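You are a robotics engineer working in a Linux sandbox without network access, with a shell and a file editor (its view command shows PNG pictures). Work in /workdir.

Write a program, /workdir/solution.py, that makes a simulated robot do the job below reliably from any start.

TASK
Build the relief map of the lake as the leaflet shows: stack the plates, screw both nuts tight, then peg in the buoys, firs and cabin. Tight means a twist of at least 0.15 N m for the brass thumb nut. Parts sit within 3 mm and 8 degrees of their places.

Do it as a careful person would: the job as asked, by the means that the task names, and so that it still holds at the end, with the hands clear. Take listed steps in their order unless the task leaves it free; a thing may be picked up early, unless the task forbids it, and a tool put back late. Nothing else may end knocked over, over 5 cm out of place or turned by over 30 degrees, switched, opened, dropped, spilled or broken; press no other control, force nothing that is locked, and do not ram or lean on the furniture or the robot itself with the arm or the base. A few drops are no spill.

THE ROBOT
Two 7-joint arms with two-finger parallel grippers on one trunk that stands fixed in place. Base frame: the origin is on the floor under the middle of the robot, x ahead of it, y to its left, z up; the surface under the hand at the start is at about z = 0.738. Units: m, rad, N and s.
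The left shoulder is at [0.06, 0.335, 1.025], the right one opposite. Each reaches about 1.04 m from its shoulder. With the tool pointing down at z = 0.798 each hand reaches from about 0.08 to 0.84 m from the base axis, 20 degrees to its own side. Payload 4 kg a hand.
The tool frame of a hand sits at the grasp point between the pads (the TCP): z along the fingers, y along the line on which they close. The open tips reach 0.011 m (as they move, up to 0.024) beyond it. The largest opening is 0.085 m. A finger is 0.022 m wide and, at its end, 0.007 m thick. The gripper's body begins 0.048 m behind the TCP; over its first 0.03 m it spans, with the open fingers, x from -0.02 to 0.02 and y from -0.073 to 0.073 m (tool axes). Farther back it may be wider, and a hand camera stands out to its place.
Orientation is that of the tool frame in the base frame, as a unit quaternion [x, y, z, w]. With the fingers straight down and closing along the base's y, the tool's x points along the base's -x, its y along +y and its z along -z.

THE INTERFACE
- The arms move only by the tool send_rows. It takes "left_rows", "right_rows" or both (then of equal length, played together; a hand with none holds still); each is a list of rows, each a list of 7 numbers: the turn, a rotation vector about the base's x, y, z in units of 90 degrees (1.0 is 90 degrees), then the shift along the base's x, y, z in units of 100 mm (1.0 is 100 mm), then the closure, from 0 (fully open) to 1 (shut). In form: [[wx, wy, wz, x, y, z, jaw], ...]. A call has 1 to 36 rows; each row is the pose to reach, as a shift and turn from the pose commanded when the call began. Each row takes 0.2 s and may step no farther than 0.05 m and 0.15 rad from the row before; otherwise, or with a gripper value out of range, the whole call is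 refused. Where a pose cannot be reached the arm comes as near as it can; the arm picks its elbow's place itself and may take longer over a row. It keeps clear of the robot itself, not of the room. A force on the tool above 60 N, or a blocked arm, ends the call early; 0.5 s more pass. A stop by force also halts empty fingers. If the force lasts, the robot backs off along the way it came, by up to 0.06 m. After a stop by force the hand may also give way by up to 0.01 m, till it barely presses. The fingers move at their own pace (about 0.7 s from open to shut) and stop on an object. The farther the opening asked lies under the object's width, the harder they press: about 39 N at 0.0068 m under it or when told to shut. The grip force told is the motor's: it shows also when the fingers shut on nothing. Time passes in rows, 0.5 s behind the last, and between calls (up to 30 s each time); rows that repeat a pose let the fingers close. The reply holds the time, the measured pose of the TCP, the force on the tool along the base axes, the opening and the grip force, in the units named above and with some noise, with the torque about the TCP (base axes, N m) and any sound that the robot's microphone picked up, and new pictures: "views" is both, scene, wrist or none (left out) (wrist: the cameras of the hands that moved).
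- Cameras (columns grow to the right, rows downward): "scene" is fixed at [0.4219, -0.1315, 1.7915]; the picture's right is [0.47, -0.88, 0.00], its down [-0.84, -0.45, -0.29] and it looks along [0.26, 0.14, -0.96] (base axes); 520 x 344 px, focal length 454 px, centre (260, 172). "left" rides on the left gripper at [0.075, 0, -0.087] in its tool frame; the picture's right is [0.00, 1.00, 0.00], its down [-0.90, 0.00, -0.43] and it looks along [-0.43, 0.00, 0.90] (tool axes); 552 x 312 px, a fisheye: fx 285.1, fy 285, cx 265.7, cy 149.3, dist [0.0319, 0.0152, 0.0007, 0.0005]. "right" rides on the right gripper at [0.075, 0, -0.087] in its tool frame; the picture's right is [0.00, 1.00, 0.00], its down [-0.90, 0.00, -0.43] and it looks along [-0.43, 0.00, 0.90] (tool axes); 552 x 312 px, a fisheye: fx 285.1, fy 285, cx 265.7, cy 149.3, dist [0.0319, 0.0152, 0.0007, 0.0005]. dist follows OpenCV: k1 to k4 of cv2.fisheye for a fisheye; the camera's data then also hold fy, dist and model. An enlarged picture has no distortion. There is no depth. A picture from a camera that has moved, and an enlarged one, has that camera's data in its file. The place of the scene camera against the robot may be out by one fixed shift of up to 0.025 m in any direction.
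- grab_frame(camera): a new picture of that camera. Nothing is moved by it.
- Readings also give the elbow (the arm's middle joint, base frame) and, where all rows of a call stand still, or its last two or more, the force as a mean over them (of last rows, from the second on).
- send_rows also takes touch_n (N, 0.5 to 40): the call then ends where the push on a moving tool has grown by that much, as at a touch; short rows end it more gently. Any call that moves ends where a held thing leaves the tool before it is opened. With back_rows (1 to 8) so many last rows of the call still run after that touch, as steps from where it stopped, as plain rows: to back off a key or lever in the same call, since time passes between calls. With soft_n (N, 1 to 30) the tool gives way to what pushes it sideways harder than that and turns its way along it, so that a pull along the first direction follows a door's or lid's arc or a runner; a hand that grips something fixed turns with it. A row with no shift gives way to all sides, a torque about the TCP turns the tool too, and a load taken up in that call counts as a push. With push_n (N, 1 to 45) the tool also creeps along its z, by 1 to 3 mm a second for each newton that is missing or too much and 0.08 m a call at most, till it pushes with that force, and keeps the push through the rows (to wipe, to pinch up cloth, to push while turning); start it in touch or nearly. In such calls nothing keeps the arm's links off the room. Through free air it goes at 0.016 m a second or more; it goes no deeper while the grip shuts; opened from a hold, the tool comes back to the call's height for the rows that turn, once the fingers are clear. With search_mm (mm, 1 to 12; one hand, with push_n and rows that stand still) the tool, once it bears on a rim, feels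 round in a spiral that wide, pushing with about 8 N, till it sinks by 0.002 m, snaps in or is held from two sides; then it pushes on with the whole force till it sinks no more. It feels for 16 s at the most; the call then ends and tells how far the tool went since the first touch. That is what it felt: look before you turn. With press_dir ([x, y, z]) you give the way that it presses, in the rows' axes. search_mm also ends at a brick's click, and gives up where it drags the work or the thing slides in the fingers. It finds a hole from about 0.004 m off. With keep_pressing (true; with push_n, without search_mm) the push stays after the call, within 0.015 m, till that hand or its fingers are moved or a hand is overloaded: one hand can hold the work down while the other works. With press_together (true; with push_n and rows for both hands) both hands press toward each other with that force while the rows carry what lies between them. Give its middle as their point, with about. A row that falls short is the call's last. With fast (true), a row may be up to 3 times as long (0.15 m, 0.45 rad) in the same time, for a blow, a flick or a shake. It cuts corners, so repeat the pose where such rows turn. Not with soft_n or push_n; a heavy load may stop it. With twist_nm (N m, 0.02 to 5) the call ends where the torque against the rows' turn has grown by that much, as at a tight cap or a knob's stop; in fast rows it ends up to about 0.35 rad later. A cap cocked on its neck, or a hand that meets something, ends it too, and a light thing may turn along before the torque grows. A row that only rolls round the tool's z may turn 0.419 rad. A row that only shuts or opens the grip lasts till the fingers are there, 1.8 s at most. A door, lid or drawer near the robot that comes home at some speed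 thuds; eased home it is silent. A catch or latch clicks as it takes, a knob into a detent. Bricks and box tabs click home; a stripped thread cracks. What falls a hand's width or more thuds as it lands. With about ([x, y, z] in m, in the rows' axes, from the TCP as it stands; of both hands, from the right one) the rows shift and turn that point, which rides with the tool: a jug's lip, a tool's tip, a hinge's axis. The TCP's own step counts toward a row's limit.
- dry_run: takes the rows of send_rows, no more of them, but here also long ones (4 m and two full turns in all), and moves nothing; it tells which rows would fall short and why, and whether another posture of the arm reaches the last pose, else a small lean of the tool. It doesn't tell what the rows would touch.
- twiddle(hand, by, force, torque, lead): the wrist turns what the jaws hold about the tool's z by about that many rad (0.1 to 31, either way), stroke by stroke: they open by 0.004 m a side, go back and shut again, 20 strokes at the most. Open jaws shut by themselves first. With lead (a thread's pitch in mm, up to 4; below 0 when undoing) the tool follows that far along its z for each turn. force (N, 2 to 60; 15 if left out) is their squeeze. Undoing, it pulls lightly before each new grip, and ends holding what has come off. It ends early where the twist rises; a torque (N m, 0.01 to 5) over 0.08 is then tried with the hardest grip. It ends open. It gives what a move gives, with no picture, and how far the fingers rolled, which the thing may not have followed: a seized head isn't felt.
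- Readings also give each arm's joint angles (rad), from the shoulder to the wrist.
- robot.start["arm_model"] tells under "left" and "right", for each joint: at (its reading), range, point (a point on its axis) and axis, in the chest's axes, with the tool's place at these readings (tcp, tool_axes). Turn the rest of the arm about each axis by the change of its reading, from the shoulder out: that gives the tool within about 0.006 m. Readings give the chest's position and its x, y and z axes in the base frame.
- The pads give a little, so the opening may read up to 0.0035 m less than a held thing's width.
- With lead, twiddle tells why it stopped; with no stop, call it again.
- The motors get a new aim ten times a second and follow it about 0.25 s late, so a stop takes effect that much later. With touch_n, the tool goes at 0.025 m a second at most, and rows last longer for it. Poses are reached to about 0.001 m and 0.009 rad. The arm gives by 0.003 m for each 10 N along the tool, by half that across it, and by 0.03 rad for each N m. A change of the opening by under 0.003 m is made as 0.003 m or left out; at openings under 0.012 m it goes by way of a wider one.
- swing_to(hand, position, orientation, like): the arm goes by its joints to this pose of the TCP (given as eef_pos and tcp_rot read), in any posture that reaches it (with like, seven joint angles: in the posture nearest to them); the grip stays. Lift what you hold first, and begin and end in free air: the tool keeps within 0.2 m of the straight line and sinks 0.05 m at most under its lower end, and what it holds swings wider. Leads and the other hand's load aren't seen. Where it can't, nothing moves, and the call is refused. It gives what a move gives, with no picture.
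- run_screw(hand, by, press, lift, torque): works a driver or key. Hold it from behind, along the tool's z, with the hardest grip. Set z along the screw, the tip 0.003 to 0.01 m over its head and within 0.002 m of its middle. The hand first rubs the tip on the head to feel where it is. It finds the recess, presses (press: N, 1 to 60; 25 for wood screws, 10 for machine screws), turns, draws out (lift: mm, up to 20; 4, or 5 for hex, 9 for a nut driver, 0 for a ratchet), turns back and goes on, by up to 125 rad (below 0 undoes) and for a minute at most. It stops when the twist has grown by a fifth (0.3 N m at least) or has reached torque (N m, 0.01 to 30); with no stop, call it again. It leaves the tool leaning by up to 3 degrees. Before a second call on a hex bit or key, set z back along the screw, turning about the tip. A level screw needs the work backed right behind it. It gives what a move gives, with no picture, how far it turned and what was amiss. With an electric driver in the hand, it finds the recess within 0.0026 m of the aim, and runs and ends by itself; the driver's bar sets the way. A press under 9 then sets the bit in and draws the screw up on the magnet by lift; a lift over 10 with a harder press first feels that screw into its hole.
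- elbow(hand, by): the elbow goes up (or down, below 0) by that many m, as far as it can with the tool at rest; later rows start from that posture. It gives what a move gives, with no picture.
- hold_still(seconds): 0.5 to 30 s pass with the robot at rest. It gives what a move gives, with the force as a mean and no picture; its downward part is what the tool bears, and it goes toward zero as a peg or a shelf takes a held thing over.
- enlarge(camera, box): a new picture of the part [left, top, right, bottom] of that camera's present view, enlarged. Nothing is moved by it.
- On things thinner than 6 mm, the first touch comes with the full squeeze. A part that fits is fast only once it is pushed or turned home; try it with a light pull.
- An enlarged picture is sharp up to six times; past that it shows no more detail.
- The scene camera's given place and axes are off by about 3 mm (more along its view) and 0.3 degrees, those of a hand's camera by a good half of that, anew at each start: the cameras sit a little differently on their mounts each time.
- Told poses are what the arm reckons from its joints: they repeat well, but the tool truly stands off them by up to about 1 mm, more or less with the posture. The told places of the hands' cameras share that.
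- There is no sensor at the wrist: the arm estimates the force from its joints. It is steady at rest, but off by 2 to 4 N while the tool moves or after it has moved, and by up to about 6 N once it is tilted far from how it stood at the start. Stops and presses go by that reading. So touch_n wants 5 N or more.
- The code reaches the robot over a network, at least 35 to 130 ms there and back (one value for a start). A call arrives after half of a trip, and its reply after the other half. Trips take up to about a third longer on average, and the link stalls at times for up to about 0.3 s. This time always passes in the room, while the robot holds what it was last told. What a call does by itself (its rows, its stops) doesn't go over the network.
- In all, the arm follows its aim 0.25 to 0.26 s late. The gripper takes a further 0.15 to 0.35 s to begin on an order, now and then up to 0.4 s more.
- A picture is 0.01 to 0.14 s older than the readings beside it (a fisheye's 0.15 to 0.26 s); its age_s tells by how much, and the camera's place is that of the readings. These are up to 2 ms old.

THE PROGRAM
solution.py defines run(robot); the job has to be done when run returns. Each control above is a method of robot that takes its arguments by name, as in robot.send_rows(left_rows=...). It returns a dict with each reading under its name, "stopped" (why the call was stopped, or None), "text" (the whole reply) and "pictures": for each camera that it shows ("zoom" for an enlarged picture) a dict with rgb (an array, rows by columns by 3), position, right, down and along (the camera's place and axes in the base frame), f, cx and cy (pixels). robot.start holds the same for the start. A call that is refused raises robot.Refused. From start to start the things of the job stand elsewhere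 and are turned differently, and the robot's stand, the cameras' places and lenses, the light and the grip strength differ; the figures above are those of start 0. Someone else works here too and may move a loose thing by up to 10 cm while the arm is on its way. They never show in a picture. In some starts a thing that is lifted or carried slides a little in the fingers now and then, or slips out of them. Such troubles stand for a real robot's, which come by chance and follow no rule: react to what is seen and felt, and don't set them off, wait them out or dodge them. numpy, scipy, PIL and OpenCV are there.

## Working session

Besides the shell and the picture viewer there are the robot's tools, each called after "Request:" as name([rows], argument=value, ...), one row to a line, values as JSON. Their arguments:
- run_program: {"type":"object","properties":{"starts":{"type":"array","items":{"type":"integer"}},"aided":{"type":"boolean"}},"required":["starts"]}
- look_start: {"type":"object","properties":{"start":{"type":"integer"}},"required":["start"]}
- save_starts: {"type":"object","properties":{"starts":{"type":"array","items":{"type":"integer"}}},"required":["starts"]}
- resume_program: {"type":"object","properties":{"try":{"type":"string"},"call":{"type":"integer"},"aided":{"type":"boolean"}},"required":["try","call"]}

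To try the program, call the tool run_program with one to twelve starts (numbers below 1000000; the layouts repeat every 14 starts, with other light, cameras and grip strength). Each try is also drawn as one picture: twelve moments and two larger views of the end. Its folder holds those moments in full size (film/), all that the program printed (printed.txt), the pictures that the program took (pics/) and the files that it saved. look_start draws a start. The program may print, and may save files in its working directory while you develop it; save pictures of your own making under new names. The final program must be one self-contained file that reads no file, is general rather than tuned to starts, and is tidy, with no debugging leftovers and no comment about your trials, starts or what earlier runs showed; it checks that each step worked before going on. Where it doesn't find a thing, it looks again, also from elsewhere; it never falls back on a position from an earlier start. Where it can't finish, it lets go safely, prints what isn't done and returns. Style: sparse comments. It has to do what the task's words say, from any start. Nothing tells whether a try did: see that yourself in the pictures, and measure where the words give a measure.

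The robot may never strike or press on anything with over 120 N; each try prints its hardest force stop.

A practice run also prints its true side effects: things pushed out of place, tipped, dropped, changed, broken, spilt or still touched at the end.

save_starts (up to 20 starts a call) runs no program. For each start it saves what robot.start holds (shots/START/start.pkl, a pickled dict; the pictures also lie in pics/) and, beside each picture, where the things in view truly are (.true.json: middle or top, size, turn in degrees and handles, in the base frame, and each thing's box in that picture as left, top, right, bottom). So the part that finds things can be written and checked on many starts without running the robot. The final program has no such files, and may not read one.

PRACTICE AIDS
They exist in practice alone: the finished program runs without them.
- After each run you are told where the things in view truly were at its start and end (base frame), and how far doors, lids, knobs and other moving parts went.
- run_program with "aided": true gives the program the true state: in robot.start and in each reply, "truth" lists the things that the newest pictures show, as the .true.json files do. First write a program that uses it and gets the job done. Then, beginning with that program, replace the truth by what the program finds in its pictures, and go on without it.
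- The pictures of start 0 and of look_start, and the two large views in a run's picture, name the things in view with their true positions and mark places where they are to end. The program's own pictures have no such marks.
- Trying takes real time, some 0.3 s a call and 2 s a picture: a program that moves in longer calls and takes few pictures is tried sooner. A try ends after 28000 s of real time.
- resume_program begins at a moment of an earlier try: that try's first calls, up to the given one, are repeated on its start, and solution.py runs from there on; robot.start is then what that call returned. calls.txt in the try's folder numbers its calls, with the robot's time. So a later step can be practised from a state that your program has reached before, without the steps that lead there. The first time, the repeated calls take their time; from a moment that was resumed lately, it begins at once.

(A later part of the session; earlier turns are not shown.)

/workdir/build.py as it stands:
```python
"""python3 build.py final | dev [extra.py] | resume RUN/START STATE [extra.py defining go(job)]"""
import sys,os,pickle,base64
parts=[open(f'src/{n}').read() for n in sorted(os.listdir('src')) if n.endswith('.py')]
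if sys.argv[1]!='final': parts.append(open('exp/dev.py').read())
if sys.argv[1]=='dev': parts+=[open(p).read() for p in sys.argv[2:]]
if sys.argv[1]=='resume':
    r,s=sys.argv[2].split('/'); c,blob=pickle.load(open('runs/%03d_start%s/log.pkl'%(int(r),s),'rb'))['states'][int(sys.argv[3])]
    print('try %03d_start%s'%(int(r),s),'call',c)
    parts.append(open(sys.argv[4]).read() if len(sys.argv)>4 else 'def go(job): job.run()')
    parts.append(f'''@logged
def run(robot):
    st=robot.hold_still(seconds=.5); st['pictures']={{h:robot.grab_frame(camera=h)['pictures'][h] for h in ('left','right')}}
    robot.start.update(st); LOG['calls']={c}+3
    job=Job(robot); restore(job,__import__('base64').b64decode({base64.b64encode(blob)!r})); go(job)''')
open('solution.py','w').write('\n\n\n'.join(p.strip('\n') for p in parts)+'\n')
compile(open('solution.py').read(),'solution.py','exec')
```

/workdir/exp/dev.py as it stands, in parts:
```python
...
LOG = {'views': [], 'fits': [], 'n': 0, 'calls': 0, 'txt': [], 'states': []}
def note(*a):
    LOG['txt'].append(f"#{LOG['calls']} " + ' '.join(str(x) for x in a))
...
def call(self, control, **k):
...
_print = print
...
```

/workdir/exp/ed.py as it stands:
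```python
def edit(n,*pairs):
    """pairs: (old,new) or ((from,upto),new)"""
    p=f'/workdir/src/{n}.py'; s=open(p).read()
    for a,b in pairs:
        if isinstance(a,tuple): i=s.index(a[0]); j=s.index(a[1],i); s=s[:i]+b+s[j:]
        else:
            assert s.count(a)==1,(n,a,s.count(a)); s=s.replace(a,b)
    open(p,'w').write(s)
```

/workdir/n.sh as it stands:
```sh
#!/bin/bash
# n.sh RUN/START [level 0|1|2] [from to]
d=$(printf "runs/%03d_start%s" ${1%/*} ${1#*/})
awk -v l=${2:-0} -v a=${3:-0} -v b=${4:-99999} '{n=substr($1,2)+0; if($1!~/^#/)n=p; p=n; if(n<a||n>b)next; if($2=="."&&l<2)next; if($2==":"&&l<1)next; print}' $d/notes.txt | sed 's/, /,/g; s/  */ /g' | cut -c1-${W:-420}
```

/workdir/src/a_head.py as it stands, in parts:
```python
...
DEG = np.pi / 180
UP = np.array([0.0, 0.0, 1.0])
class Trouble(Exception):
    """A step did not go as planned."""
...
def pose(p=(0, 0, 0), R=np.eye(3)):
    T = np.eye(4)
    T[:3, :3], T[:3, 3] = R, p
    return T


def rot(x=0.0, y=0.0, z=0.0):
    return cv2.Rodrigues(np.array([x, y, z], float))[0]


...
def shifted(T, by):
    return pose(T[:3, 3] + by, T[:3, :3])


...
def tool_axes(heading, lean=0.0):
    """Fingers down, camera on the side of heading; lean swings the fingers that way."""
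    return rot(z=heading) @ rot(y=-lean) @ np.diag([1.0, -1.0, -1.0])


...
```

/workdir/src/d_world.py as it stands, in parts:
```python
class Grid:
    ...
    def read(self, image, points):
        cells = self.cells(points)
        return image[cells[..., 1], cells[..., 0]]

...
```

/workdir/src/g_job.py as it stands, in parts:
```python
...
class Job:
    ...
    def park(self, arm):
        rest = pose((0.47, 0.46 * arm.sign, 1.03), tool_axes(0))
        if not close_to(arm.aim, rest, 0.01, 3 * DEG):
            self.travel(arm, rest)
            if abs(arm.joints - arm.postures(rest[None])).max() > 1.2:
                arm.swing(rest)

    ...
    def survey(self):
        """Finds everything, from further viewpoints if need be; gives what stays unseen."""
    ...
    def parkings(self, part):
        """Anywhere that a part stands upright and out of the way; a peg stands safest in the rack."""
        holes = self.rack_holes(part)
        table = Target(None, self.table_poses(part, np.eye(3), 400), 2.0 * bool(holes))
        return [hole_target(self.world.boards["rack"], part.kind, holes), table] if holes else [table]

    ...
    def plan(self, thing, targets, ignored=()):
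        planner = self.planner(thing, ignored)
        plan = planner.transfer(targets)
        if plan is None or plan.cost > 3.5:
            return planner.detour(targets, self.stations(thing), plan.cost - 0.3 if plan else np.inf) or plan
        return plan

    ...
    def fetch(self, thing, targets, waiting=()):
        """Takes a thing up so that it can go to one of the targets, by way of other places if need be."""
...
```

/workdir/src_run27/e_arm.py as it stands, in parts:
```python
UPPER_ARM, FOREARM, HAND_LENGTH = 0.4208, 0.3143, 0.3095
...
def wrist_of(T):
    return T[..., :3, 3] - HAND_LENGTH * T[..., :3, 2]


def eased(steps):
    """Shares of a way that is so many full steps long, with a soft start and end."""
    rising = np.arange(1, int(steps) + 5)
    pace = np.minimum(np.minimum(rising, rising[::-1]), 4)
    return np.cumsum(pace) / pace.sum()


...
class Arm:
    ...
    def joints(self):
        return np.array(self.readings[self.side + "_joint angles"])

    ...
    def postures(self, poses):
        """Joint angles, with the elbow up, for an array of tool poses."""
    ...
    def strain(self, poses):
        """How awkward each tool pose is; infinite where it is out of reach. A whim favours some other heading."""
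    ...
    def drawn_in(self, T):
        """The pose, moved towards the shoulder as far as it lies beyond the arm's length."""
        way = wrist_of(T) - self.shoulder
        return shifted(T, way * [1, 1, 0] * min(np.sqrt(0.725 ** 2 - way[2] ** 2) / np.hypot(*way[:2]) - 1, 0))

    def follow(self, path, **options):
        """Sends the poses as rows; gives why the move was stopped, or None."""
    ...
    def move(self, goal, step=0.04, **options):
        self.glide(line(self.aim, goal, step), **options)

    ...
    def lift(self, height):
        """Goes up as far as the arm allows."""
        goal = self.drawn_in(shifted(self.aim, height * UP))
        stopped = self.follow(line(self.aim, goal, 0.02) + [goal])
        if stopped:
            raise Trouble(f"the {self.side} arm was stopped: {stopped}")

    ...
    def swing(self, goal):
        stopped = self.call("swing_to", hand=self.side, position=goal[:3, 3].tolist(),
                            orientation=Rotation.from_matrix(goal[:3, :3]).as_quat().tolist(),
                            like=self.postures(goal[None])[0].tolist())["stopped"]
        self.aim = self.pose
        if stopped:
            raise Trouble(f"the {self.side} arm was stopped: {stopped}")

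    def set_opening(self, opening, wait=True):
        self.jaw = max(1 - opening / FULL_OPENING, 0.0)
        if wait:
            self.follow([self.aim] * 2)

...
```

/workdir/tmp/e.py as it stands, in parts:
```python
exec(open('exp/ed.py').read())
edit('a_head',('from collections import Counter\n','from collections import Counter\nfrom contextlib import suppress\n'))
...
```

```bash
cd /workdir && cat > exp/r14.py <<'E'
@logged
def run(robot):
    job=Job(robot); M=robot.start['arm_model']
    rng=np.random.default_rng(int(abs(robot.start['left_eef_pos'][0])*1e4))
    def fk(side,q):
        m=M[side]; T=np.eye(4)
        for at,p,ax,x in zip(m['at'],m['point'],m['axis'],q):
            R=rot(*np.array(ax)*(x-at)); T=T@pose(np.array(p)-R@p,R)
        return shifted(T@pose(m['tcp'],np.array(m['tool_axes']).T),[0,0,1.025])
    Q=[[0.0,0.4,0.3,2.1,1.8,-0.6,-0.9],[1.2,1.3,1.6,0.9,1.7,-1.2,-3.0],[1.2,1.0,1.6,2.1,1.6,-1.7,-0.9],[0.3,0.9,-0.9,1.3,-1.8,-0.9,2.3],
       [-0.7,1.5,-2.0,1.8,-1.7,-1.5,3.0],[0.3,1.2,-1.6,1.6,-1.5,-1.7,1.3]]
    L,arm=job.arms
    for a in sorted(job.arms,key=lambda a:a.sign*a.pose[1,3]): a.swing(pose((0.47,0.46*a.sign,1.03),tool_axes(0)))
    def sw(T,like=None):
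        k={} if like is None else {'like':list(map(float,like))}
        try: arm.call('swing_to',hand='right',position=T[:3,3].tolist(),orientation=Rotation.from_matrix(T[:3,:3]).as_quat().tolist(),**k)
        except Trouble: return False
        arm.aim=arm.pose; return True
    nom=lambda T:arm.postures(T[None])[0]
    rest=pose((0.47,-0.46,1.03),tool_axes(0)); st=pose((0.56,-0.27,1.07),tool_axes(0,10*DEG)); E=pose((0.7,-0.3,1.05),tool_axes(0,60*DEG))
    shown=False
    for i in rng.permutation(6)[:2]:
        q=np.array(Q[i]); T=fk('right',q); res=[]
        n=nom(T); n[4:]=0,0.3,0; F=fk('right',n)
        q0=q.copy(); q0[5]*=0.2
        def enter():
            if abs(arm.joints-q).max()<0.6: return True
            if sw(T,q): return abs(arm.joints-q).max()<0.9
            for V in (E,st,F,rest):
                sw(V,nom(V)); sw(fk('right',q0),q0)
                if sw(T,q): return abs(arm.joints-q).max()<0.9
            return False
        up=lambda h:arm.drawn_in(shifted(T,h*UP))
        for name,C in (('same',T),('again',T),('up1',up(.1)),('up2',up(.2)),('rest',rest),('st',st),('E',E),('F',F),('nolike',T),('elbow',T)):
            if not enter(): res.append(name+'?'); continue
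            if not shown:
                shown=True
                for ang in (0.3,2.8,-2.8):
                    r=robot.dry_run(right_rows=[[0,0,ang*k/20/1.57,0,0,0,0] for k in range(1,21)]); note('DRY',{k:v for k,v in r.items()})
            if name=='elbow':
                with suppress(Trouble): arm.call('elbow',hand='right',by=0.3)
                res.append(str(arm.joints.round(1).tolist()).replace(' ',''))
            ok=sw(C,None if name=='nolike' else nom(C))
            res.append(name+(':%.1f'%abs(arm.joints-nom(C)).max() if ok else ':NO'))
        _print(i,round(T[2,3],2),*res)
E
python3 build.py dev exp/r14.py; W=150 ./n.sh 34/79 2 64 80 | grep -v "fit " | cut -c1-150; grep -E "^#(6[89]|7[0-7]) .*\. l " runs/034_start79/notes.txt | cut -c1-170
```

```text
#65 . l rows7 t 123.2 [691.0,91.9,827.6] F [0.5,1.2,-0.9] T [-0.16,0.22,0.12] w 52.8 43.0 
#66 . l rows9 {'touch_n': 12} t 125.6 [691.0,92.1,815.4] F [-0.4,-2.0,-0.4] T [0.29,0.08,0.09] w 52.8 42.8 
#68 . l rows18 {'touch_n': 9} t 129.9 [690.6,92.5,799.7] F [0.1,-0.7,-0.5] T [0.08,0.22,0.06] w 52.8 42.8 
#68 press 0.0012 9 = 0.0001 0s
#70 . l rows14 {'touch_n': 12} t 133.8 [692.7,91.6,781.3] F [-0.3,-0.4,0.8] T [0.25,0.19,-0.08] w 18.5 3.4 stopped in row 14 (left hand): the force on
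#70 . TEXT {"left joints allow a turn about the tool's z of": [2.094,-4.538],'stopped in row 14 (left hand)': "the force on the tool changed by as muc
#70 press 0.0030 12 = 0.0110 0s
#71 . l rows2 t 136.1 [692.2,91.3,781.3] F [0.5,-1.7,-2.2] T [0.42,0.12,-0.05] w 58.1 0.1 
#72 . l rows11 t 138.8 [691.0,92.5,826.6] F [0.7,-0.1,-1.4] T [0.12,0.21,0.02] w 58.1 0.1 
#72 TROUBLE the left hand did not arrive: out of reach
#72 : at run:2088 stack:1909 put:1882 release:1867 move:1046 glide:1041 Trouble('the left hand did not arrive: out of reach')
#72 RECOVER
#73 . l rows2 t 140.2 [691.0,92.5,826.5] F [0.6,0.0,-1.4] T [0.12,0.21,0.02] w 62.9 0.1 
#74 . r rows2 t 141.1 [469.4,-459.8,1029.7] F [0.8,1.6,1.8] T [-0.14,0.08,-0.04] w 85.2 0.0 
#74 : state 3
#75 . l rows20 t 145.8 [558.7,270.8,1065.1] F [0.6,-1.3,-2.0] T [0.26,-0.04,0.01] w 84.7 0.1 
#75 TROUBLE the left hand did not arrive: out of reach
#76 . l rows10 t 148.3 [558.1,270.7,1164.7] F [0.4,-0.2,-2.2] T [-0.05,0.17,-0.01] w 84.7 0.3 
#77 . l swing_to t 149.1 [559.8,270.4,1169.8] F [-0.2,0.5,-1.7] T [-0.13,0.03,0.0] w 84.7 0.0 
#77 . JOINTS [0.1,0.3,0.0,1.1,0.0,1.6,-0.1] [-0.0,-0.0,0.0,0.0,-0.0,-0.0,0.0]
#78 . l rows9 t 151.7 [560.3,270.0,1070.3] F [-0.6,-1.1,-1.0] T [0.16,-0.08,0.12] w 84.7 0.0 
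#68   . l rows18 {'touch_n': 9} t 129.9 [690.6, 92.5, 799.7] F [0.1, -0.7, -0.5] T [0.08, 0.22, 0.06] w 52.8 42.8 
#70   . l rows14 {'touch_n': 12} t 133.8 [692.7, 91.6, 781.3] F [-0.3, -0.4, 0.8] T [0.25, 0.19, -0.08] w 18.5 3.4 stopped in row 14 (left hand): the force on the tool ch
#71   . l rows2  t 136.1 [692.2, 91.3, 781.3] F [0.5, -1.7, -2.2] T [0.42, 0.12, -0.05] w 58.1 0.1 
#72   . l rows11  t 138.8 [691.0, 92.5, 826.6] F [0.7, -0.1, -1.4] T [0.12, 0.21, 0.02] w 58.1 0.1 
#73   . l rows2  t 140.2 [691.0, 92.5, 826.5] F [0.6, 0.0, -1.4] T [0.12, 0.21, 0.02] w 62.9 0.1 
#75   . l rows20  t 145.8 [558.7, 270.8, 1065.1] F [0.6, -1.3, -2.0] T [0.26, -0.04, 0.01] w 84.7 0.1 
#76   . l rows10  t 148.3 [558.1, 270.7, 1164.7] F [0.4, -0.2, -2.2] T [-0.05, 0.17, -0.01] w 84.7 0.3 
#77   . l swing_to  t 149.1 [559.8, 270.4, 1169.8] F [-0.2, 0.5, -1.7] T [-0.13, 0.03, 0.0] w 84.7 0.0 
```

Request:
run_program(starts=[0,1,2,3,4,5])

```text
start 0: the program ran to its end; ended at 318 s after 45 calls; force stops 0; side effects: none; picture: runs/035_start0/film.png
truly, at the start (base frame, m): purple contour plate middle [0.766, 0.263, 0.741], turned -93.0 degrees; blue contour plate middle [0.593, -0.233, 0.741], turned -89.0 degrees; teal contour plate middle [0.529, 0.28, 0.741], turned -78.0 degrees; green contour plate middle [0.766, -0.238, 0.741], turned -91.0 degrees; red buoy peg middle [0.827, 0.2, 0.763], turned 18.0 degrees; red buoy peg middle [0.534, -0.228, 0.763], turned 159.0 degrees; yellow buoy peg middle [0.741, -0.25, 0.755], turned -12.0 degrees; yellow buoy peg middle [0.587, -0.306, 0.763], turned 55.0 degrees; white buoy peg middle [0.646, 0.104, 0.755], turned 138.0 degrees; white buoy peg middle [0.608, 0.026, 0.743], turned -106.0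 degrees; little fir middle [0.57, 0.324, 0.765], turned -88.0 degrees; little fir middle [0.499, -0.107, 0.757], turned -160.0 degrees; little fir middle [0.674, -0.106, 0.757], turned -1.0 degrees; little cabin middle [0.459, -0.152, 0.751], turned 30.0 degrees; brass thumb nut middle [0.712, -0.397, 0.744], turned -166.0 degrees; brass thumb nut middle [0.642, -0.39, 0.744], turned 160.0 degrees
truly, at the end (base frame, m): purple contour plate middle [0.766, 0.263, 0.741], turned -93.0 degrees; blue contour plate middle [0.593, -0.233, 0.741], turned -89.0 degrees; teal contour plate middle [0.529, 0.28, 0.741], turned -78.0 degrees; green contour plate middle [0.766, -0.238, 0.741], turned -91.0 degrees; red buoy peg middle [0.827, 0.2, 0.763], turned 18.0 degrees; red buoy peg middle [0.534, -0.228, 0.763], turned 159.0 degrees; yellow buoy peg middle [0.741, -0.25, 0.755], turned -12.0 degrees; yellow buoy peg middle [0.587, -0.306, 0.763], turned 55.0 degrees; white buoy peg middle [0.646, 0.104, 0.755], turned 138.0 degrees; white buoy peg middle [0.608, 0.026, 0.743], turned -106.0 degrees; little fir middle [0.57, 0.324, 0.765], turned -88.0 degrees; little fir middle [0.499, -0.107, 0.757], turned -160.0 degrees; little fir middle [0.674, -0.106, 0.757], turned -1.0 degrees; little cabin middle [0.459, -0.152, 0.751], turned 30.0 degrees; brass thumb nut middle [0.712, -0.397, 0.744], turned -166.0 degrees; brass thumb nut middle [0.642, -0.39, 0.744], turned 160.0 degrees
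0 0.92 same:0.1 again:0.0 up1:0.1 up2:0.1 rest:0.0 st:0.0 E:0.1 F:0.0 nolike:3.1 [-0.0,0.4,0.3,2.1,1.8,-0.6,-0.9] elbow:0.0
3 0.96 same:0.0 again:0.0 up1:0.0 up2:0.0 rest:0.0 st:0.0 E:0.0 F:0.0 nolike:2.7 [0.6,0.7,-0.3,1.3,-2.4,-0.6,2.6] elbow:0.0

start 1: the program ran to its end; ended at 316 s after 44 calls; force stops 0; side effects: none; picture: runs/035_start1/film.png
truly, at the start (base frame, m): purple contour plate middle [0.773, 0.362, 0.746], turned -94.0 degrees; blue contour plate middle [0.455, -0.16, 0.746], turned 17.0 degrees; teal contour plate middle [0.536, 0.373, 0.746], turned -102.0 degrees; green contour plate middle [0.766, -0.132, 0.746], turned -79.0 degrees; red buoy peg middle [0.827, 0.122, 0.759], turned -87.0 degrees; red buoy peg middle [0.537, 0.364, 0.748], turned -177.0 degrees; yellow buoy peg middle [0.631, 0.316, 0.748], turned -95.0 degrees; yellow buoy peg middle [0.831, -0.205, 0.767], turned -88.0 degrees; white buoy peg middle [0.573, 0.243, 0.748], turned 161.0 degrees; white buoy peg middle [0.581, 0.303, 0.767], turned -172.0 degrees; little fir middle [0.623, 0.109, 0.761], turned -56.0 degrees; little fir middle [0.621, -0.097, 0.761], turned -121.0 degrees; little fir middle [0.633, -0.034, 0.761], turned 80.0 degrees; little cabin middle [0.516, -0.143, 0.763], turned -106.0 degrees; brass thumb nut middle [0.674, -0.325, 0.749], turned -103.0 degrees; brass thumb nut middle [0.617, -0.295, 0.749], turned -115.0 degrees
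truly, at the end (base frame, m): purple contour plate middle [0.773, 0.362, 0.746], turned -94.0 degrees; blue contour plate middle [0.455, -0.16, 0.746], turned 17.0 degrees; teal contour plate middle [0.536, 0.373, 0.746], turned -102.0 degrees; green contour plate middle [0.766, -0.132, 0.746], turned -79.0 degrees; red buoy peg middle [0.827, 0.122, 0.759], turned -87.0 degrees; red buoy peg middle [0.537, 0.364, 0.748], turned -177.0 degrees; yellow buoy peg middle [0.631, 0.316, 0.748], turned -95.0 degrees; yellow buoy peg middle [0.831, -0.205, 0.767], turned -88.0 degrees; white buoy peg middle [0.573, 0.243, 0.748], turned 161.0 degrees; white buoy peg middle [0.581, 0.303, 0.767], turned -172.0 degrees; little fir middle [0.623, 0.109, 0.761], turned -56.0 degrees; little fir middle [0.621, -0.097, 0.761], turned -121.0 degrees; little fir middle [0.633, -0.034, 0.761], turned 80.0 degrees; little cabin middle [0.516, -0.143, 0.763], turned -106.0 degrees; brass thumb nut middle [0.674, -0.325, 0.749], turned -103.0 degrees; brass thumb nut middle [0.617, -0.295, 0.749], turned -115.0 degrees
2 0.91 same:0.0 again:0.0 up1:0.0 up2:0.1 rest:0.0 st:0.0 E:0.1 F:0.0 nolike:2.9 [0.4,0.4,0.2,2.1,2.0,-0.7,-1.1] elbow:0.0
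3 0.96 same:0.0 again:NO up1:0.0 up2:0.0 rest:0.0 st:0.0 E:0.0 F:0.0 nolike:2.7 [0.6,0.7,-0.3,1.3,-2.3,-0.6,2.5] elbow:0.0

start 2: the program ran to its end; ended at 327 s after 46 calls; force stops 0; side effects: none; picture: runs/035_start2/film.png
truly, at the start (base frame, m): purple contour plate middle [0.765, 0.38, 0.748], turned -93.0 degrees; blue contour plate middle [0.558, -0.143, 0.748], turned -62.0 degrees; teal contour plate middle [0.456, 0.39, 0.748], turned -112.0 degrees; green contour plate middle [0.762, -0.125, 0.748], turned -92.0 degrees; red buoy peg middle [0.708, 0.457, 0.769], turned 108.0 degrees; red buoy peg middle [0.616, -0.222, 0.769], turned 72.0 degrees; yellow buoy peg middle [0.77, -0.048, 0.769], turned 60.0 degrees; yellow buoy peg middle [0.624, 0.058, 0.761], turned 148.0 degrees; white buoy peg middle [0.668, 0.261, 0.761], turned -52.0 degrees; white buoy peg middle [0.935, 0.406, 0.761], turned -50.0 degrees; little fir middle [0.672, -0.147, 0.752], turned -55.0 degrees; little fir middle [0.515, 0.033, 0.77], turned -50.0 degrees; little fir middle [0.614, 0.387, 0.763], turned -126.0 degrees; little cabin middle [0.709, 0.343, 0.765], turned -6.0 degrees; brass thumb nut middle [0.668, -0.303, 0.751], turned -89.0 degrees; brass thumb nut middle [0.453, -0.309, 0.751], turned 44.0 degrees
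truly, at the end (base frame, m): purple contour plate middle [0.765, 0.38, 0.748], turned -93.0 degrees; blue contour plate middle [0.558, -0.143, 0.748], turned -62.0 degrees; teal contour plate middle [0.456, 0.39, 0.748], turned -112.0 degrees; green contour plate middle [0.762, -0.125, 0.748], turned -92.0 degrees; red buoy peg middle [0.708, 0.457, 0.769], turned 108.0 degrees; red buoy peg middle [0.616, -0.222, 0.769], turned 72.0 degrees; yellow buoy peg middle [0.77, -0.048, 0.769], turned 60.0 degrees; yellow buoy peg middle [0.624, 0.058, 0.761], turned 148.0 degrees; white buoy peg middle [0.668, 0.261, 0.761], turned -52.0 degrees; white buoy peg middle [0.935, 0.406, 0.761], turned -50.0 degrees; little fir middle [0.672, -0.147, 0.752], turned -55.0 degrees; little fir middle [0.515, 0.033, 0.77], turned -50.0 degrees; little fir middle [0.614, 0.387, 0.763], turned -126.0 degrees; little cabin middle [0.709, 0.343, 0.765], turned -6.0 degrees; brass thumb nut middle [0.668, -0.303, 0.751], turned -89.0 degrees; brass thumb nut middle [0.453, -0.309, 0.751], turned 44.0 degrees
4 0.91 same:0.0 again:0.0 up1:0.0 up2:0.0 rest:0.0 st:0.0 E:0.0 F:0.0 nolike:0.2 [-0.8,1.3,-1.8,1.8,-1.8,-1.3,3.0] elbow:0.0
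3 0.96 same:0.0 again:0.0 up1:0.0 up2:0.0 rest:0.0 st:0.0 E:0.0 F:0.0 nolike:2.7 [0.6,0.7,-0.3,1.3,-2.4,-0.6,2.6] elbow:0.0

start 3: the program ran to its end; ended at 375 s after 45 calls; force stops 0; side effects: none; picture: runs/035_start3/film.png
truly, at the start (base frame, m): purple contour plate middle [0.803, 0.321, 0.742], turned -110.0 degrees; blue contour plate middle [0.529, -0.215, 0.742], turned -90.0 degrees; teal contour plate middle [0.612, 0.286, 0.742], turned -93.0 degrees; green contour plate middle [0.739, -0.197, 0.742], turned -96.0 degrees; red buoy peg middle [0.46, -0.202, 0.763], turned -173.0 degrees; red buoy peg middle [0.628, -0.133, 0.755], turned -177.0 degrees; yellow buoy peg middle [0.607, 0.267, 0.755], turned 115.0 degrees; yellow buoy peg middle [0.747, 0.316, 0.763], turned 170.0 degrees; white buoy peg middle [0.707, -0.1, 0.763], turned 83.0 degrees; white buoy peg middle [0.712, 0.273, 0.763], turned 126.0 degrees; little fir middle [0.44, 0.207, 0.757], turned 7.0 degrees; little fir middle [0.488, 0.091, 0.757], turned 61.0 degrees; little fir middle [0.475, 0.138, 0.757], turned -10.0 degrees; little cabin middle [0.445, -0.045, 0.751], turned 41.0 degrees; brass thumb nut middle [0.69, -0.385, 0.745], turned 129.0 degrees; brass thumb nut middle [0.57, -0.35, 0.745], turned 92.0 degrees
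truly, at the end (base frame, m): purple contour plate middle [0.803, 0.321, 0.742], turned -110.0 degrees; blue contour plate middle [0.529, -0.215, 0.742], turned -90.0 degrees; teal contour plate middle [0.612, 0.286, 0.742], turned -93.0 degrees; green contour plate middle [0.739, -0.197, 0.742], turned -96.0 degrees; red buoy peg middle [0.46, -0.202, 0.763], turned -173.0 degrees; red buoy peg middle [0.628, -0.133, 0.755], turned -177.0 degrees; yellow buoy peg middle [0.607, 0.267, 0.755], turned 115.0 degrees; yellow buoy peg middle [0.747, 0.316, 0.763], turned 170.0 degrees; white buoy peg middle [0.707, -0.1, 0.763], turned 83.0 degrees; white buoy peg middle [0.712, 0.273, 0.763], turned 126.0 degrees; little fir middle [0.44, 0.207, 0.757], turned 7.0 degrees; little fir middle [0.488, 0.091, 0.757], turned 61.0 degrees; little fir middle [0.475, 0.138, 0.757], turned -10.0 degrees; little cabin middle [0.445, -0.045, 0.751], turned 41.0 degrees; brass thumb nut middle [0.69, -0.385, 0.745], turned 129.0 degrees; brass thumb nut middle [0.57, -0.35, 0.745], turned 92.0 degrees
1 0.92 same:0.0 again:0.0 up1:0.0 up2:0.0 rest:0.0 st:0.0 E:0.0 F:0.0 nolike:2.5 [1.2,1.2,1.2,0.9,2.0,-1.0,-3.0] elbow:0.0
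2 0.91 same:0.0 again:0.0 up1:0.0 up2:0.1 rest:0.0 st:0.0 E:0.0 F:0.0 nolike:2.9 [0.7,0.4,0.6,2.1,1.9,-0.8,-1.0] elbow:0.0

start 4: the program ran to its end; ended at 330 s after 49 calls; force stops 0; side effects: none; picture: runs/035_start4/film.png
truly, at the start (base frame, m): purple contour plate middle [0.734, 0.444, 0.738], turned -84.0 degrees; blue contour plate middle [0.473, -0.063, 0.738], turned -126.0 degrees; teal contour plate middle [0.505, 0.508, 0.738], turned -44.0 degrees; green contour plate middle [0.732, -0.077, 0.738], turned -81.0 degrees; red buoy peg middle [0.754, 0.373, 0.759], turned -109.0 degrees; red buoy peg middle [0.794, 0.394, 0.759], turned -23.0 degrees; yellow buoy peg middle [0.463, 0.453, 0.759], turned -94.0 degrees; yellow buoy peg middle [0.485, 0.139, 0.751], turned -176.0 degrees; white buoy peg middle [0.431, 0.079, 0.751], turned -151.0 degrees; white buoy peg middle [0.535, 0.418, 0.759], turned -172.0 degrees; little fir middle [0.458, -0.103, 0.761], turned -32.0 degrees; little fir middle [0.766, 0.074, 0.753], turned -93.0 degrees; little fir middle [0.655, -0.215, 0.753], turned -158.0 degrees; little cabin middle [0.425, 0.236, 0.747], turned 149.0 degrees; brass thumb nut middle [0.823, -0.227, 0.741], turned 133.0 degrees; brass thumb nut middle [0.754, -0.225, 0.741], turned 91.0 degrees
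truly, at the end (base frame, m): purple contour plate middle [0.734, 0.444, 0.738], turned -84.0 degrees; blue contour plate middle [0.473, -0.063, 0.738], turned -126.0 degrees; teal contour plate middle [0.505, 0.508, 0.738], turned -44.0 degrees; green contour plate middle [0.732, -0.077, 0.738], turned -81.0 degrees; red buoy peg middle [0.754, 0.373, 0.759], turned -109.0 degrees; red buoy peg middle [0.794, 0.394, 0.759], turned -23.0 degrees; yellow buoy peg middle [0.463, 0.453, 0.759], turned -94.0 degrees; yellow buoy peg middle [0.485, 0.139, 0.751], turned -176.0 degrees; white buoy peg middle [0.431, 0.079, 0.751], turned -151.0 degrees; white buoy peg middle [0.535, 0.418, 0.759], turned -172.0 degrees; little fir middle [0.458, -0.103, 0.761], turned -32.0 degrees; little fir middle [0.766, 0.074, 0.753], turned -93.0 degrees; little fir middle [0.655, -0.215, 0.753], turned -158.0 degrees; little cabin middle [0.425, 0.236, 0.747], turned 149.0 degrees; brass thumb nut middle [0.823, -0.227, 0.741], turned 133.0 degrees; brass thumb nut middle [0.754, -0.225, 0.741], turned 91.0 degrees
4 0.91 same:0.0 again:0.0 up1:0.0 up2:0.0 rest:0.0 st:0.0 E:0.0 F:0.0 nolike:0.2 [-0.8,1.3,-1.8,1.8,-1.8,-1.3,3.1] elbow:0.0
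3 0.96 same:0.0 again:0.0 up1:0.0 up2:0.0 rest:0.0 st:0.0 E:0.0 F:0.0 nolike:2.7 [0.6,0.7,-0.3,1.3,-2.4,-0.6,2.6] elbow:0.0

start 5: the program ran to its end; ended at 363 s after 45 calls; force stops 0; side effects: none; picture: runs/035_start5/film.png
truly, at the start (base frame, m): purple contour plate middle [0.75, 0.365, 0.738], turned -93.0 degrees; blue contour plate middle [0.527, -0.169, 0.738], turned -63.0 degrees; teal contour plate middle [0.527, 0.376, 0.738], turned 90.0 degrees; green contour plate middle [0.723, -0.135, 0.738], turned -92.0 degrees; red buoy peg middle [0.539, 0.226, 0.751], turned -149.0 degrees; red buoy peg middle [0.648, 0.356, 0.751], turned 106.0 degrees; yellow buoy peg middle [0.493, -0.139, 0.759], turned 57.0 degrees; yellow buoy peg middle [0.795, -0.062, 0.759], turned -50.0 degrees; white buoy peg middle [0.834, -0.067, 0.751], turned -160.0 degrees; white buoy peg middle [0.727, -0.035, 0.759], turned -7.0 degrees; little fir middle [0.64, 0.463, 0.753], turned 128.0 degrees; little fir middle [0.511, -0.218, 0.761], turned -15.0 degrees; little fir middle [0.711, 0.372, 0.761], turned 137.0 degrees; little cabin middle [0.72, 0.31, 0.755], turned -123.0 degrees; brass thumb nut middle [0.758, -0.3, 0.741], turned 140.0 degrees; brass thumb nut middle [0.558, -0.327, 0.741], turned -85.0 degrees
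truly, at the end (base frame, m): purple contour plate middle [0.75, 0.365, 0.738], turned -93.0 degrees; blue contour plate middle [0.527, -0.169, 0.738], turned -63.0 degrees; teal contour plate middle [0.527, 0.376, 0.738], turned 90.0 degrees; green contour plate middle [0.723, -0.135, 0.738], turned -92.0 degrees; red buoy peg middle [0.539, 0.226, 0.751], turned -149.0 degrees; red buoy peg middle [0.648, 0.356, 0.751], turned 106.0 degrees; yellow buoy peg middle [0.493, -0.139, 0.759], turned 57.0 degrees; yellow buoy peg middle [0.795, -0.062, 0.759], turned -50.0 degrees; white buoy peg middle [0.834, -0.067, 0.751], turned -160.0 degrees; white buoy peg middle [0.727, -0.035, 0.759], turned -7.0 degrees; little fir middle [0.64, 0.463, 0.753], turned 128.0 degrees; little fir middle [0.511, -0.218, 0.761], turned -15.0 degrees; little fir middle [0.711, 0.372, 0.761], turned 137.0 degrees; little cabin middle [0.72, 0.31, 0.755], turned -123.0 degrees; brass thumb nut middle [0.758, -0.3, 0.741], turned 140.0 degrees; brass thumb nut middle [0.558, -0.327, 0.741], turned -85.0 degrees
0 0.92 same:0.1 again:0.0 up1:0.1 up2:0.0 rest:0.0 st:0.0 E:0.0 F:0.0 nolike:3.1 [-0.0,0.4,0.3,2.1,1.8,-0.6,-0.9] elbow:0.0
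1 0.92 same:0.0 again:0.0 up1:0.1 up2:0.0 rest:0.0 st:0.0 E:0.0 F:0.0 nolike:2.5 [1.2,1.2,1.2,0.9,2.0,-1.0,-3.1] elbow:0.0
```

```bash
cd /workdir && grep -h DRY runs/035_start0/notes.txt | cut -c1-700; grep -E "\. [lr] swing_to" runs/02[0-7]_start*/notes.txt runs/034*/notes.txt | awk '$NF>10' | sed 's/F \[.*\] w/w/; s/runs.//; s/.notes.txt//' | cut -c1-100; echo; for f in runs/02[0-7]_start*/notes.txt runs/034*/notes.txt; do grep -B3 -m1 "TROUBLE swing_to was ref" $f | grep -E "\. [lr] " | tail -1 | sed "s/F \[.*\] w/w/; s|^|$f |"; done
```

```text
#3 DRY {'stopped': None, 'text': 'every row is in reach', 'every row is in reach': '', 'pictures': {}}
#3 DRY {'stopped': None, 'text': 'right hand would fall short: row 17, 18, 19, 20 (row 17: joint 5, 6 at its end (1 is at the shoulder); short by 0.0 m and 0.087 rad; no clear posture reaches the last pose from here; it does with the tool turned by [-0.175, -0.122, 0.157] rad about the base axes)', 'right hand would fall short': 'row 17, 18, 19, 20 (row 17: joint 5, 6 at its end (1 is at the shoulder); short by 0.0 m and 0.087 rad; no clear posture reaches the last pose from here; it does with the tool turned by [-0.175, -0.122, 0.157] rad about the base axes)', 'pictures': {}}
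#3 DRY {'stopped': None, 'text': 'every row is in reach', 'every row is in reach': '', 'pictures': {}}

runs/027_start67/notes.txt #1175   . r rows12  t 3051.3 [469.5, -460.1, 1030.0] w 85.1 0.0 
runs/034_start76/notes.txt #1172   . r rows9  t 2766.8 [679.9, 170.4, 884.6] w 16.1 29.0 
runs/034_start77/notes.txt #1200   . l rows19  t 2890.0 [470.3, 460.0, 1029.9] w 85.3 0.1 
runs/034_start80/notes.txt #1159   . l rows31  t 2721.3 [469.6, 460.4, 1029.8] w 16.7 0.0 
runs/034_start81/notes.txt #1467   . r rows9  t 3481.2 [550.5, -221.0, 927.2] w 16.0 21.8 
```

```bash
cd /workdir && python3 - <<'E'
exec(open('exp/ed.py').read())
edit('e_arm',('''    def set_opening(self''','''    def wrist_turn(self, angles):
        twist, flex, roll = angles
        return rot(z=self.sign * twist) @ rot(y=flex) @ rot(z=self.sign * roll)

    def unwind(self, goal):
        """Heads for a pose joint by joint, so as to get there in the usual posture."""
        wanted, floor = self.postures(goal[None])[0, 4:], min(self.pose[2, 3], goal[2, 3])
        for _ in range(10):
            self.call("elbow", hand=self.side, by=0.3)
            self.aim, angles = self.pose, self.joints[4:]
            wrist, change = wrist_of(self.aim), wanted - angles
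            shift = np.clip(wrist_of(goal) - wrist, -0.12, 0.12)
            if abs(change).max() < 0.6 and abs(shift).max() < 0.1:
                break
            if abs(change[0]) > 0.6:
                change[1] = 0.5 * np.sign(angles[1]) - angles[1]
            forearm = self.aim[:3, :3] @ self.wrist_turn(angles).T
            path = [pose(wrist + share * shift, forearm @ self.wrist_turn(angles + share * np.clip(change, -1, 1)))
                    @ pose(HAND_LENGTH * UP) for share in eased(18)]
            stopped = self.follow([shifted(T, max(floor - T[2, 3], 0) * UP) for T in path])
            if stopped:
                raise Trouble(f"the {self.side} arm was stopped: {stopped}")

    def set_opening(self'''))
E
cat > exp/r15.py <<'E'
@logged
def run(robot):
    job=Job(robot); M=robot.start['arm_model']
    rng=np.random.default_rng(int(abs(robot.start['left_eef_pos'][0])*1e4))
    def fk(side,q):
        m=M[side]; T=np.eye(4)
        for at,p,ax,x in zip(m['at'],m['point'],m['axis'],q):
            R=rot(*np.array(ax)*(x-at)); T=T@pose(np.array(p)-R@p,R)
        return shifted(T@pose(m['tcp'],np.array(m['tool_axes']).T),[0,0,1.025])
    Q=[[0.0,0.4,0.3,2.1,1.8,-0.6,-0.9],[1.2,1.3,1.6,0.9,1.7,-1.2,-3.0],[1.2,1.0,1.6,2.1,1.6,-1.7,-0.9],[0.3,0.9,-0.9,1.3,-1.8,-0.9,2.3],
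       [-0.7,1.5,-2.0,1.8,-1.7,-1.5,3.0],[0.3,1.2,-1.6,1.6,-1.5,-1.7,1.3],[1.8,1.0,1.1,2.4,-3.0,1.0,1.9]]
    job.survey()
    def sw(arm,T,like):
        try: arm.call('swing_to',hand=arm.side,position=T[:3,3].tolist(),orientation=Rotation.from_matrix(T[:3,:3]).as_quat().tolist(),like=list(map(float,like)))
        except Trouble: return False
        arm.aim=arm.pose; return True
    def goal(arm):
        while True:
            h,l=rng.uniform(-130,130),rng.choice([-45,-20,0,20,30,45,60])
            G=pose((rng.uniform(.35,.85),rng.uniform(-.2,.45)*arm.sign,.8),tool_axes(h*DEG,l*DEG))
            if arm.strain(G[None])[0]<1: return arm.drawn_in(shifted(G,.15*UP)),f'h{h:.0f}l{l}'
    def trial(arm):
        G,name=goal(arm); c=LOG['calls']
        try: arm.unwind(G); n=(LOG['calls']-c)//2; arm.move(G); return f'{name}:{n}:{abs(arm.joints-arm.postures(G[None])).max():.1f}'
        except Trouble as t: arm.aim=arm.pose; return name+str(t)[-50:]
    arm=job.arms[rng.integers(2)]; res=[]
    for i in rng.permutation(7)[:4]:
        q=np.array(Q[i]); T=fk(arm.side,q); T[2,3]=max(T[2,3],.94)
        res.append(f'{i}>'+trial(arm) if sw(arm,T,q) or sw(arm,T,q) else f'{i}?')
    _print(arm.side,*res); job.park(arm)
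    kind=rng.choice(['fir','red']); parts=[p for p in job.world.loose if p.kind==kind and p.upright]
    part=min(parts,key=lambda p:p.pose[0,3]); plan=job.fetch(part,job.parkings(part)); arm=plan.arm; arm.lift(.2); res=[]
    for _ in range(3):
        G,name=goal(arm); res.append(name+str(sw(arm,G,arm.postures(G[None])[0])))
    for i in rng.permutation(7)[:3]:
        q=np.array(Q[i]); T=fk(arm.side,q); T[2,3]=max(T[2,3],.94); res.append(f'{i}{sw(arm,T,q)}>'+trial(arm))
    _print(kind,*res,arm.opening)
E
python3 build.py dev exp/r15.py
```

```text
(no output)
```

Request:
run_program(starts=[0,1,2,3,4])

```text
start 0: the program ran to its end; ended at 183 s after 96 calls; force stops 2, the hardest at 93 N; side effects: none; picture: runs/036_start0/film.png
truly, at the start (base frame, m): purple contour plate middle [0.766, 0.263, 0.741], turned -93.0 degrees; blue contour plate middle [0.593, -0.233, 0.741], turned -89.0 degrees; teal contour plate middle [0.529, 0.28, 0.741], turned -78.0 degrees; green contour plate middle [0.766, -0.238, 0.741], turned -91.0 degrees; red buoy peg middle [0.827, 0.2, 0.763], turned 18.0 degrees; red buoy peg middle [0.534, -0.228, 0.763], turned 159.0 degrees; yellow buoy peg middle [0.741, -0.25, 0.755], turned -12.0 degrees; yellow buoy peg middle [0.587, -0.306, 0.763], turned 55.0 degrees; white buoy peg middle [0.646, 0.104, 0.755], turned 138.0 degrees; white buoy peg middle [0.608, 0.026, 0.743], turned -106.0 degrees; little fir middle [0.57, 0.324, 0.765], turned -88.0 degrees; little fir middle [0.499, -0.107, 0.757], turned -160.0 degrees; little fir middle [0.674, -0.106, 0.757], turned -1.0 degrees; little cabin middle [0.459, -0.152, 0.751], turned 30.0 degrees; brass thumb nut middle [0.712, -0.397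, 0.744], turned -166.0 degrees; brass thumb nut middle [0.642, -0.39, 0.744], turned 160.0 degrees
truly, at the end (base frame, m): purple contour plate middle [0.766, 0.263, 0.741], turned -93.0 degrees; blue contour plate middle [0.593, -0.232, 0.741], turned -89.0 degrees; teal contour plate middle [0.529, 0.29, 0.741], turned -78.0 degrees; green contour plate middle [0.766, -0.238, 0.741], turned -91.0 degrees; red buoy peg middle [0.827, 0.2, 0.763], turned 18.0 degrees; red buoy peg middle [0.545, -0.211, 0.752], turned 144.0 degrees; yellow buoy peg middle [0.741, -0.25, 0.755], turned -12.0 degrees; yellow buoy peg middle [0.588, -0.306, 0.763], turned 55.0 degrees; white buoy peg middle [0.646, 0.104, 0.755], turned 138.0 degrees; white buoy peg middle [0.608, 0.026, 0.743], turned -106.0 degrees; little fir middle [0.567, 0.304, 0.752], turned 41.0 degrees; little fir middle [0.499, -0.107, 0.757], turned -160.0 degrees; little fir middle [0.674, -0.106, 0.757], turned -1.0 degrees; little cabin middle [0.459, -0.152, 0.751], turned 30.0 degrees; brass thumb nut middle [0.712, -0.397, 0.744], turned -166.0 degrees; brass thumb nut middle [0.642, -0.39, 0.744], turned 160.0 degrees
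right 3>h-123l-45 stop); the commanded pose is now the measured one 5>h-71l0 stop); the commanded pose is now the measured one 0>h-57l60tside); the commanded pose is now the measured one 6?
ll
    raise Trouble(f"{control} was refused: {refusal}") from refusal
<run_path>.Trouble: swing_to was refused: it found no way there; nothing moved

start 1: the program ran to its end; ended at 334 s after 194 calls; force stops 0; side effects: relief teal is still touched; relief red0 is still touched; picture: runs/036_start1/film.png
truly, at the start (base frame, m): purple contour plate middle [0.773, 0.362, 0.746], turned -94.0 degrees; blue contour plate middle [0.455, -0.16, 0.746], turned 17.0 degrees; teal contour plate middle [0.536, 0.373, 0.746], turned -102.0 degrees; green contour plate middle [0.766, -0.132, 0.746], turned -79.0 degrees; red buoy peg middle [0.827, 0.122, 0.759], turned -87.0 degrees; red buoy peg middle [0.537, 0.364, 0.748], turned -177.0 degrees; yellow buoy peg middle [0.631, 0.316, 0.748], turned -95.0 degrees; yellow buoy peg middle [0.831, -0.205, 0.767], turned -88.0 degrees; white buoy peg middle [0.573, 0.243, 0.748], turned 161.0 degrees; white buoy peg middle [0.581, 0.303, 0.767], turned -172.0 degrees; little fir middle [0.623, 0.109, 0.761], turned -56.0 degrees; little fir middle [0.621, -0.097, 0.761], turned -121.0 degrees; little fir middle [0.633, -0.034, 0.761], turned 80.0 degrees; little cabin middle [0.516, -0.143, 0.763], turned -106.0 degrees; brass thumb nut middle [0.674, -0.325, 0.749], turned -103.0 degrees; brass thumb nut middle [0.617, -0.295, 0.749], turned -115.0 degrees
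truly, at the end (base frame, m): purple contour plate middle [0.773, 0.362, 0.746], turned -94.0 degrees; blue contour plate middle [0.455, -0.16, 0.746], turned 17.0 degrees; teal contour plate middle [0.539, 0.377, 0.746], turned -103.0 degrees; green contour plate middle [0.766, -0.132, 0.746], turned -79.0 degrees; red buoy peg middle [0.755, 0.283, 0.95], turned 179.0 degrees; red buoy peg middle [0.537, 0.364, 0.748], turned -177.0 degrees; yellow buoy peg middle [0.631, 0.316, 0.748], turned -95.0 degrees; yellow buoy peg middle [0.831, -0.205, 0.767], turned -88.0 degrees; white buoy peg middle [0.573, 0.243, 0.748], turned 161.0 degrees; white buoy peg middle [0.583, 0.306, 0.767], turned -173.0 degrees; little fir middle [0.623, 0.109, 0.761], turned -56.0 degrees; little fir middle [0.621, -0.097, 0.761], turned -121.0 degrees; little fir middle [0.633, -0.034, 0.761], turned 80.0 degrees; little cabin middle [0.516, -0.143, 0.763], turned -106.0 degrees; brass thumb nut middle [0.674, -0.325, 0.749], turned -103.0 degrees; brass thumb nut middle [0.617, -0.295, 0.749], turned -115.0 degrees
right 5>h-6l60the right hand did not arrive: out of reach 2>h89l20the right hand did not arrive: out of reach 0>h-50l60the right hand did not arrive: out of reach 1>h118l60the right hand did not arrive: out of reach
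red h-115l-20True h-99l60True h64l0False 1False>h-99l-20tside); the commanded pose is now the measured one 4False>h-83l-20tside); the commanded pose is now the measured one 0False>h-95l-45locked; the commanded pose is now the measured one 0.012

start 2: the program ran to its end; ended at 294 s after 173 calls; force stops 0; side effects: relief red1 is still touched; picture: runs/036_start2/film.png
truly, at the start (base frame, m): purple contour plate middle [0.765, 0.38, 0.748], turned -93.0 degrees; blue contour plate middle [0.558, -0.143, 0.748], turned -62.0 degrees; teal contour plate middle [0.456, 0.39, 0.748], turned -112.0 degrees; green contour plate middle [0.762, -0.125, 0.748], turned -92.0 degrees; red buoy peg middle [0.708, 0.457, 0.769], turned 108.0 degrees; red buoy peg middle [0.616, -0.222, 0.769], turned 72.0 degrees; yellow buoy peg middle [0.77, -0.048, 0.769], turned 60.0 degrees; yellow buoy peg middle [0.624, 0.058, 0.761], turned 148.0 degrees; white buoy peg middle [0.668, 0.261, 0.761], turned -52.0 degrees; white buoy peg middle [0.935, 0.406, 0.761], turned -50.0 degrees; little fir middle [0.672, -0.147, 0.752], turned -55.0 degrees; little fir middle [0.515, 0.033, 0.77], turned -50.0 degrees; little fir middle [0.614, 0.387, 0.763], turned -126.0 degrees; little cabin middle [0.709, 0.343, 0.765], turned -6.0 degrees; brass thumb nut middle [0.668, -0.303, 0.751], turned -89.0 degrees; brass thumb nut middle [0.453, -0.309, 0.751], turned 44.0 degrees
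truly, at the end (base frame, m): purple contour plate middle [0.765, 0.38, 0.748], turned -93.0 degrees; blue contour plate middle [0.558, -0.143, 0.748], turned -62.0 degrees; teal contour plate middle [0.456, 0.39, 0.748], turned -112.0 degrees; green contour plate middle [0.762, -0.125, 0.748], turned -92.0 degrees; red buoy peg middle [0.708, 0.457, 0.769], turned 108.0 degrees; red buoy peg middle [0.672, -0.176, 1.044], turned 67.0 degrees; yellow buoy peg middle [0.77, -0.048, 0.769], turned 60.0 degrees; yellow buoy peg middle [0.624, 0.058, 0.761], turned 148.0 degrees; white buoy peg middle [0.668, 0.261, 0.761], turned -52.0 degrees; white buoy peg middle [0.935, 0.406, 0.761], turned -50.0 degrees; little fir middle [0.672, -0.147, 0.752], turned -55.0 degrees; little fir middle [0.515, 0.033, 0.77], turned -50.0 degrees; little fir middle [0.614, 0.387, 0.763], turned -126.0 degrees; little cabin middle [0.709, 0.343, 0.765], turned -6.0 degrees; brass thumb nut middle [0.668, -0.303, 0.751], turned -89.0 degrees; brass thumb nut middle [0.453, -0.309, 0.751], turned 44.0 degrees
left 6? 3>h29l0the left hand did not arrive: out of reach 4>h-73l60the left hand did not arrive: out of reach 5>h-61l0the left hand did not arrive: out of reach
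red h-64l45True h-40l20True h87l45True 3False>h-108l-20the right hand did not arrive: out of reach 2False>h115l20the right hand did not arrive: out of reach 6False>h-74l-20the right hand did not arrive: out of reach 0.0119

start 3: the program ran to its end; ended at 337 s after 193 calls; force stops 0; side effects: relief red0 is still touched; picture: runs/036_start3/film.png
truly, at the start (base frame, m): purple contour plate middle [0.803, 0.321, 0.742], turned -110.0 degrees; blue contour plate middle [0.529, -0.215, 0.742], turned -90.0 degrees; teal contour plate middle [0.612, 0.286, 0.742], turned -93.0 degrees; green contour plate middle [0.739, -0.197, 0.742], turned -96.0 degrees; red buoy peg middle [0.46, -0.202, 0.763], turned -173.0 degrees; red buoy peg middle [0.628, -0.133, 0.755], turned -177.0 degrees; yellow buoy peg middle [0.607, 0.267, 0.755], turned 115.0 degrees; yellow buoy peg middle [0.747, 0.316, 0.763], turned 170.0 degrees; white buoy peg middle [0.707, -0.1, 0.763], turned 83.0 degrees; white buoy peg middle [0.712, 0.273, 0.763], turned 126.0 degrees; little fir middle [0.44, 0.207, 0.757], turned 7.0 degrees; little fir middle [0.488, 0.091, 0.757], turned 61.0 degrees; little fir middle [0.475, 0.138, 0.757], turned -10.0 degrees; little cabin middle [0.445, -0.045, 0.751], turned 41.0 degrees; brass thumb nut middle [0.69, -0.385, 0.745], turned 129.0 degrees; brass thumb nut middle [0.57, -0.35, 0.745], turned 92.0 degrees
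truly, at the end (base frame, m): purple contour plate middle [0.803, 0.321, 0.742], turned -110.0 degrees; blue contour plate middle [0.529, -0.215, 0.742], turned -90.0 degrees; teal contour plate middle [0.612, 0.286, 0.742], turned -93.0 degrees; green contour plate middle [0.739, -0.197, 0.742], turned -96.0 degrees; red buoy peg middle [0.63, -0.006, 0.913], turned 147.0 degrees; red buoy peg middle [0.628, -0.133, 0.755], turned -177.0 degrees; yellow buoy peg middle [0.607, 0.267, 0.755], turned 115.0 degrees; yellow buoy peg middle [0.747, 0.316, 0.763], turned 170.0 degrees; white buoy peg middle [0.707, -0.1, 0.763], turned 83.0 degrees; white buoy peg middle [0.712, 0.273, 0.763], turned 126.0 degrees; little fir middle [0.44, 0.207, 0.757], turned 7.0 degrees; little fir middle [0.488, 0.091, 0.757], turned 61.0 degrees; little fir middle [0.475, 0.138, 0.757], turned -10.0 degrees; little cabin middle [0.445, -0.045, 0.751], turned 41.0 degrees; brass thumb nut middle [0.69, -0.385, 0.745], turned 129.0 degrees; brass thumb nut middle [0.57, -0.35, 0.745], turned 92.0 degrees
left 1>h17l45the left hand did not arrive: out of reach 2>h11l60the left hand did not arrive: out of reach 0>h-103l60tside); the commanded pose is now the measured one 3>h-64l0the left hand did not arrive: out of reach
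red h28l30True h73l-45True h-130l45True 3False>h-39l0the right hand did not arrive: out of reach 1False>h-91l45the right hand did not arrive: out of reach 0False>h35l-20tside); the commanded pose is now the measured one 0.0116

start 4: the program ran to its end; ended at 379 s after 177 calls; force stops 3, the hardest at 92 N; side effects: none; picture: runs/036_start4/film.png
truly, at the start (base frame, m): purple contour plate middle [0.734, 0.444, 0.738], turned -84.0 degrees; blue contour plate middle [0.473, -0.063, 0.738], turned -126.0 degrees; teal contour plate middle [0.505, 0.508, 0.738], turned -44.0 degrees; green contour plate middle [0.732, -0.077, 0.738], turned -81.0 degrees; red buoy peg middle [0.754, 0.373, 0.759], turned -109.0 degrees; red buoy peg middle [0.794, 0.394, 0.759], turned -23.0 degrees; yellow buoy peg middle [0.463, 0.453, 0.759], turned -94.0 degrees; yellow buoy peg middle [0.485, 0.139, 0.751], turned -176.0 degrees; white buoy peg middle [0.431, 0.079, 0.751], turned -151.0 degrees; white buoy peg middle [0.535, 0.418, 0.759], turned -172.0 degrees; little fir middle [0.458, -0.103, 0.761], turned -32.0 degrees; little fir middle [0.766, 0.074, 0.753], turned -93.0 degrees; little fir middle [0.655, -0.215, 0.753], turned -158.0 degrees; little cabin middle [0.425, 0.236, 0.747], turned 149.0 degrees; brass thumb nut middle [0.823, -0.227, 0.741], turned 133.0 degrees; brass thumb nut middle [0.754, -0.225, 0.741], turned 91.0 degrees
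truly, at the end (base frame, m): purple contour plate middle [0.734, 0.444, 0.738], turned -84.0 degrees; blue contour plate middle [0.473, -0.063, 0.738], turned -126.0 degrees; teal contour plate middle [0.505, 0.508, 0.738], turned -44.0 degrees; green contour plate middle [0.732, -0.077, 0.738], turned -81.0 degrees; red buoy peg middle [0.499, 0.664, 0.74], turned -37.0 degrees; red buoy peg middle [0.794, 0.394, 0.759], turned -23.0 degrees; yellow buoy peg middle [0.463, 0.453, 0.759], turned -94.0 degrees; yellow buoy peg middle [0.485, 0.139, 0.751], turned -176.0 degrees; white buoy peg middle [0.431, 0.079, 0.751], turned -151.0 degrees; white buoy peg middle [0.535, 0.418, 0.759], turned -172.0 degrees; little fir middle [0.458, -0.103, 0.761], turned -32.0 degrees; little fir middle [0.766, 0.074, 0.753], turned -93.0 degrees; little fir middle [0.655, -0.215, 0.753], turned -158.0 degrees; little cabin middle [0.425, 0.236, 0.747], turned 149.0 degrees; brass thumb nut middle [0.823, -0.227, 0.741], turned 133.0 degrees; brass thumb nut middle [0.754, -0.225, 0.741], turned 91.0 degrees
left 1>h-90l60the left hand did not arrive: out of reach 6? 3>h-96l-20the left hand did not arrive: out of reach 0>h-75l45the left hand did not arrive: out of reach
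red h-25l60True h-91l30True h47l60True 1False>h-45l-20e tool; the commanded pose is now the measured one 2True>h-109l30 stop); the commanded pose is now the measured one 5True>h-62l-45 stop); the commanded pose is now the measured one 0.0
```

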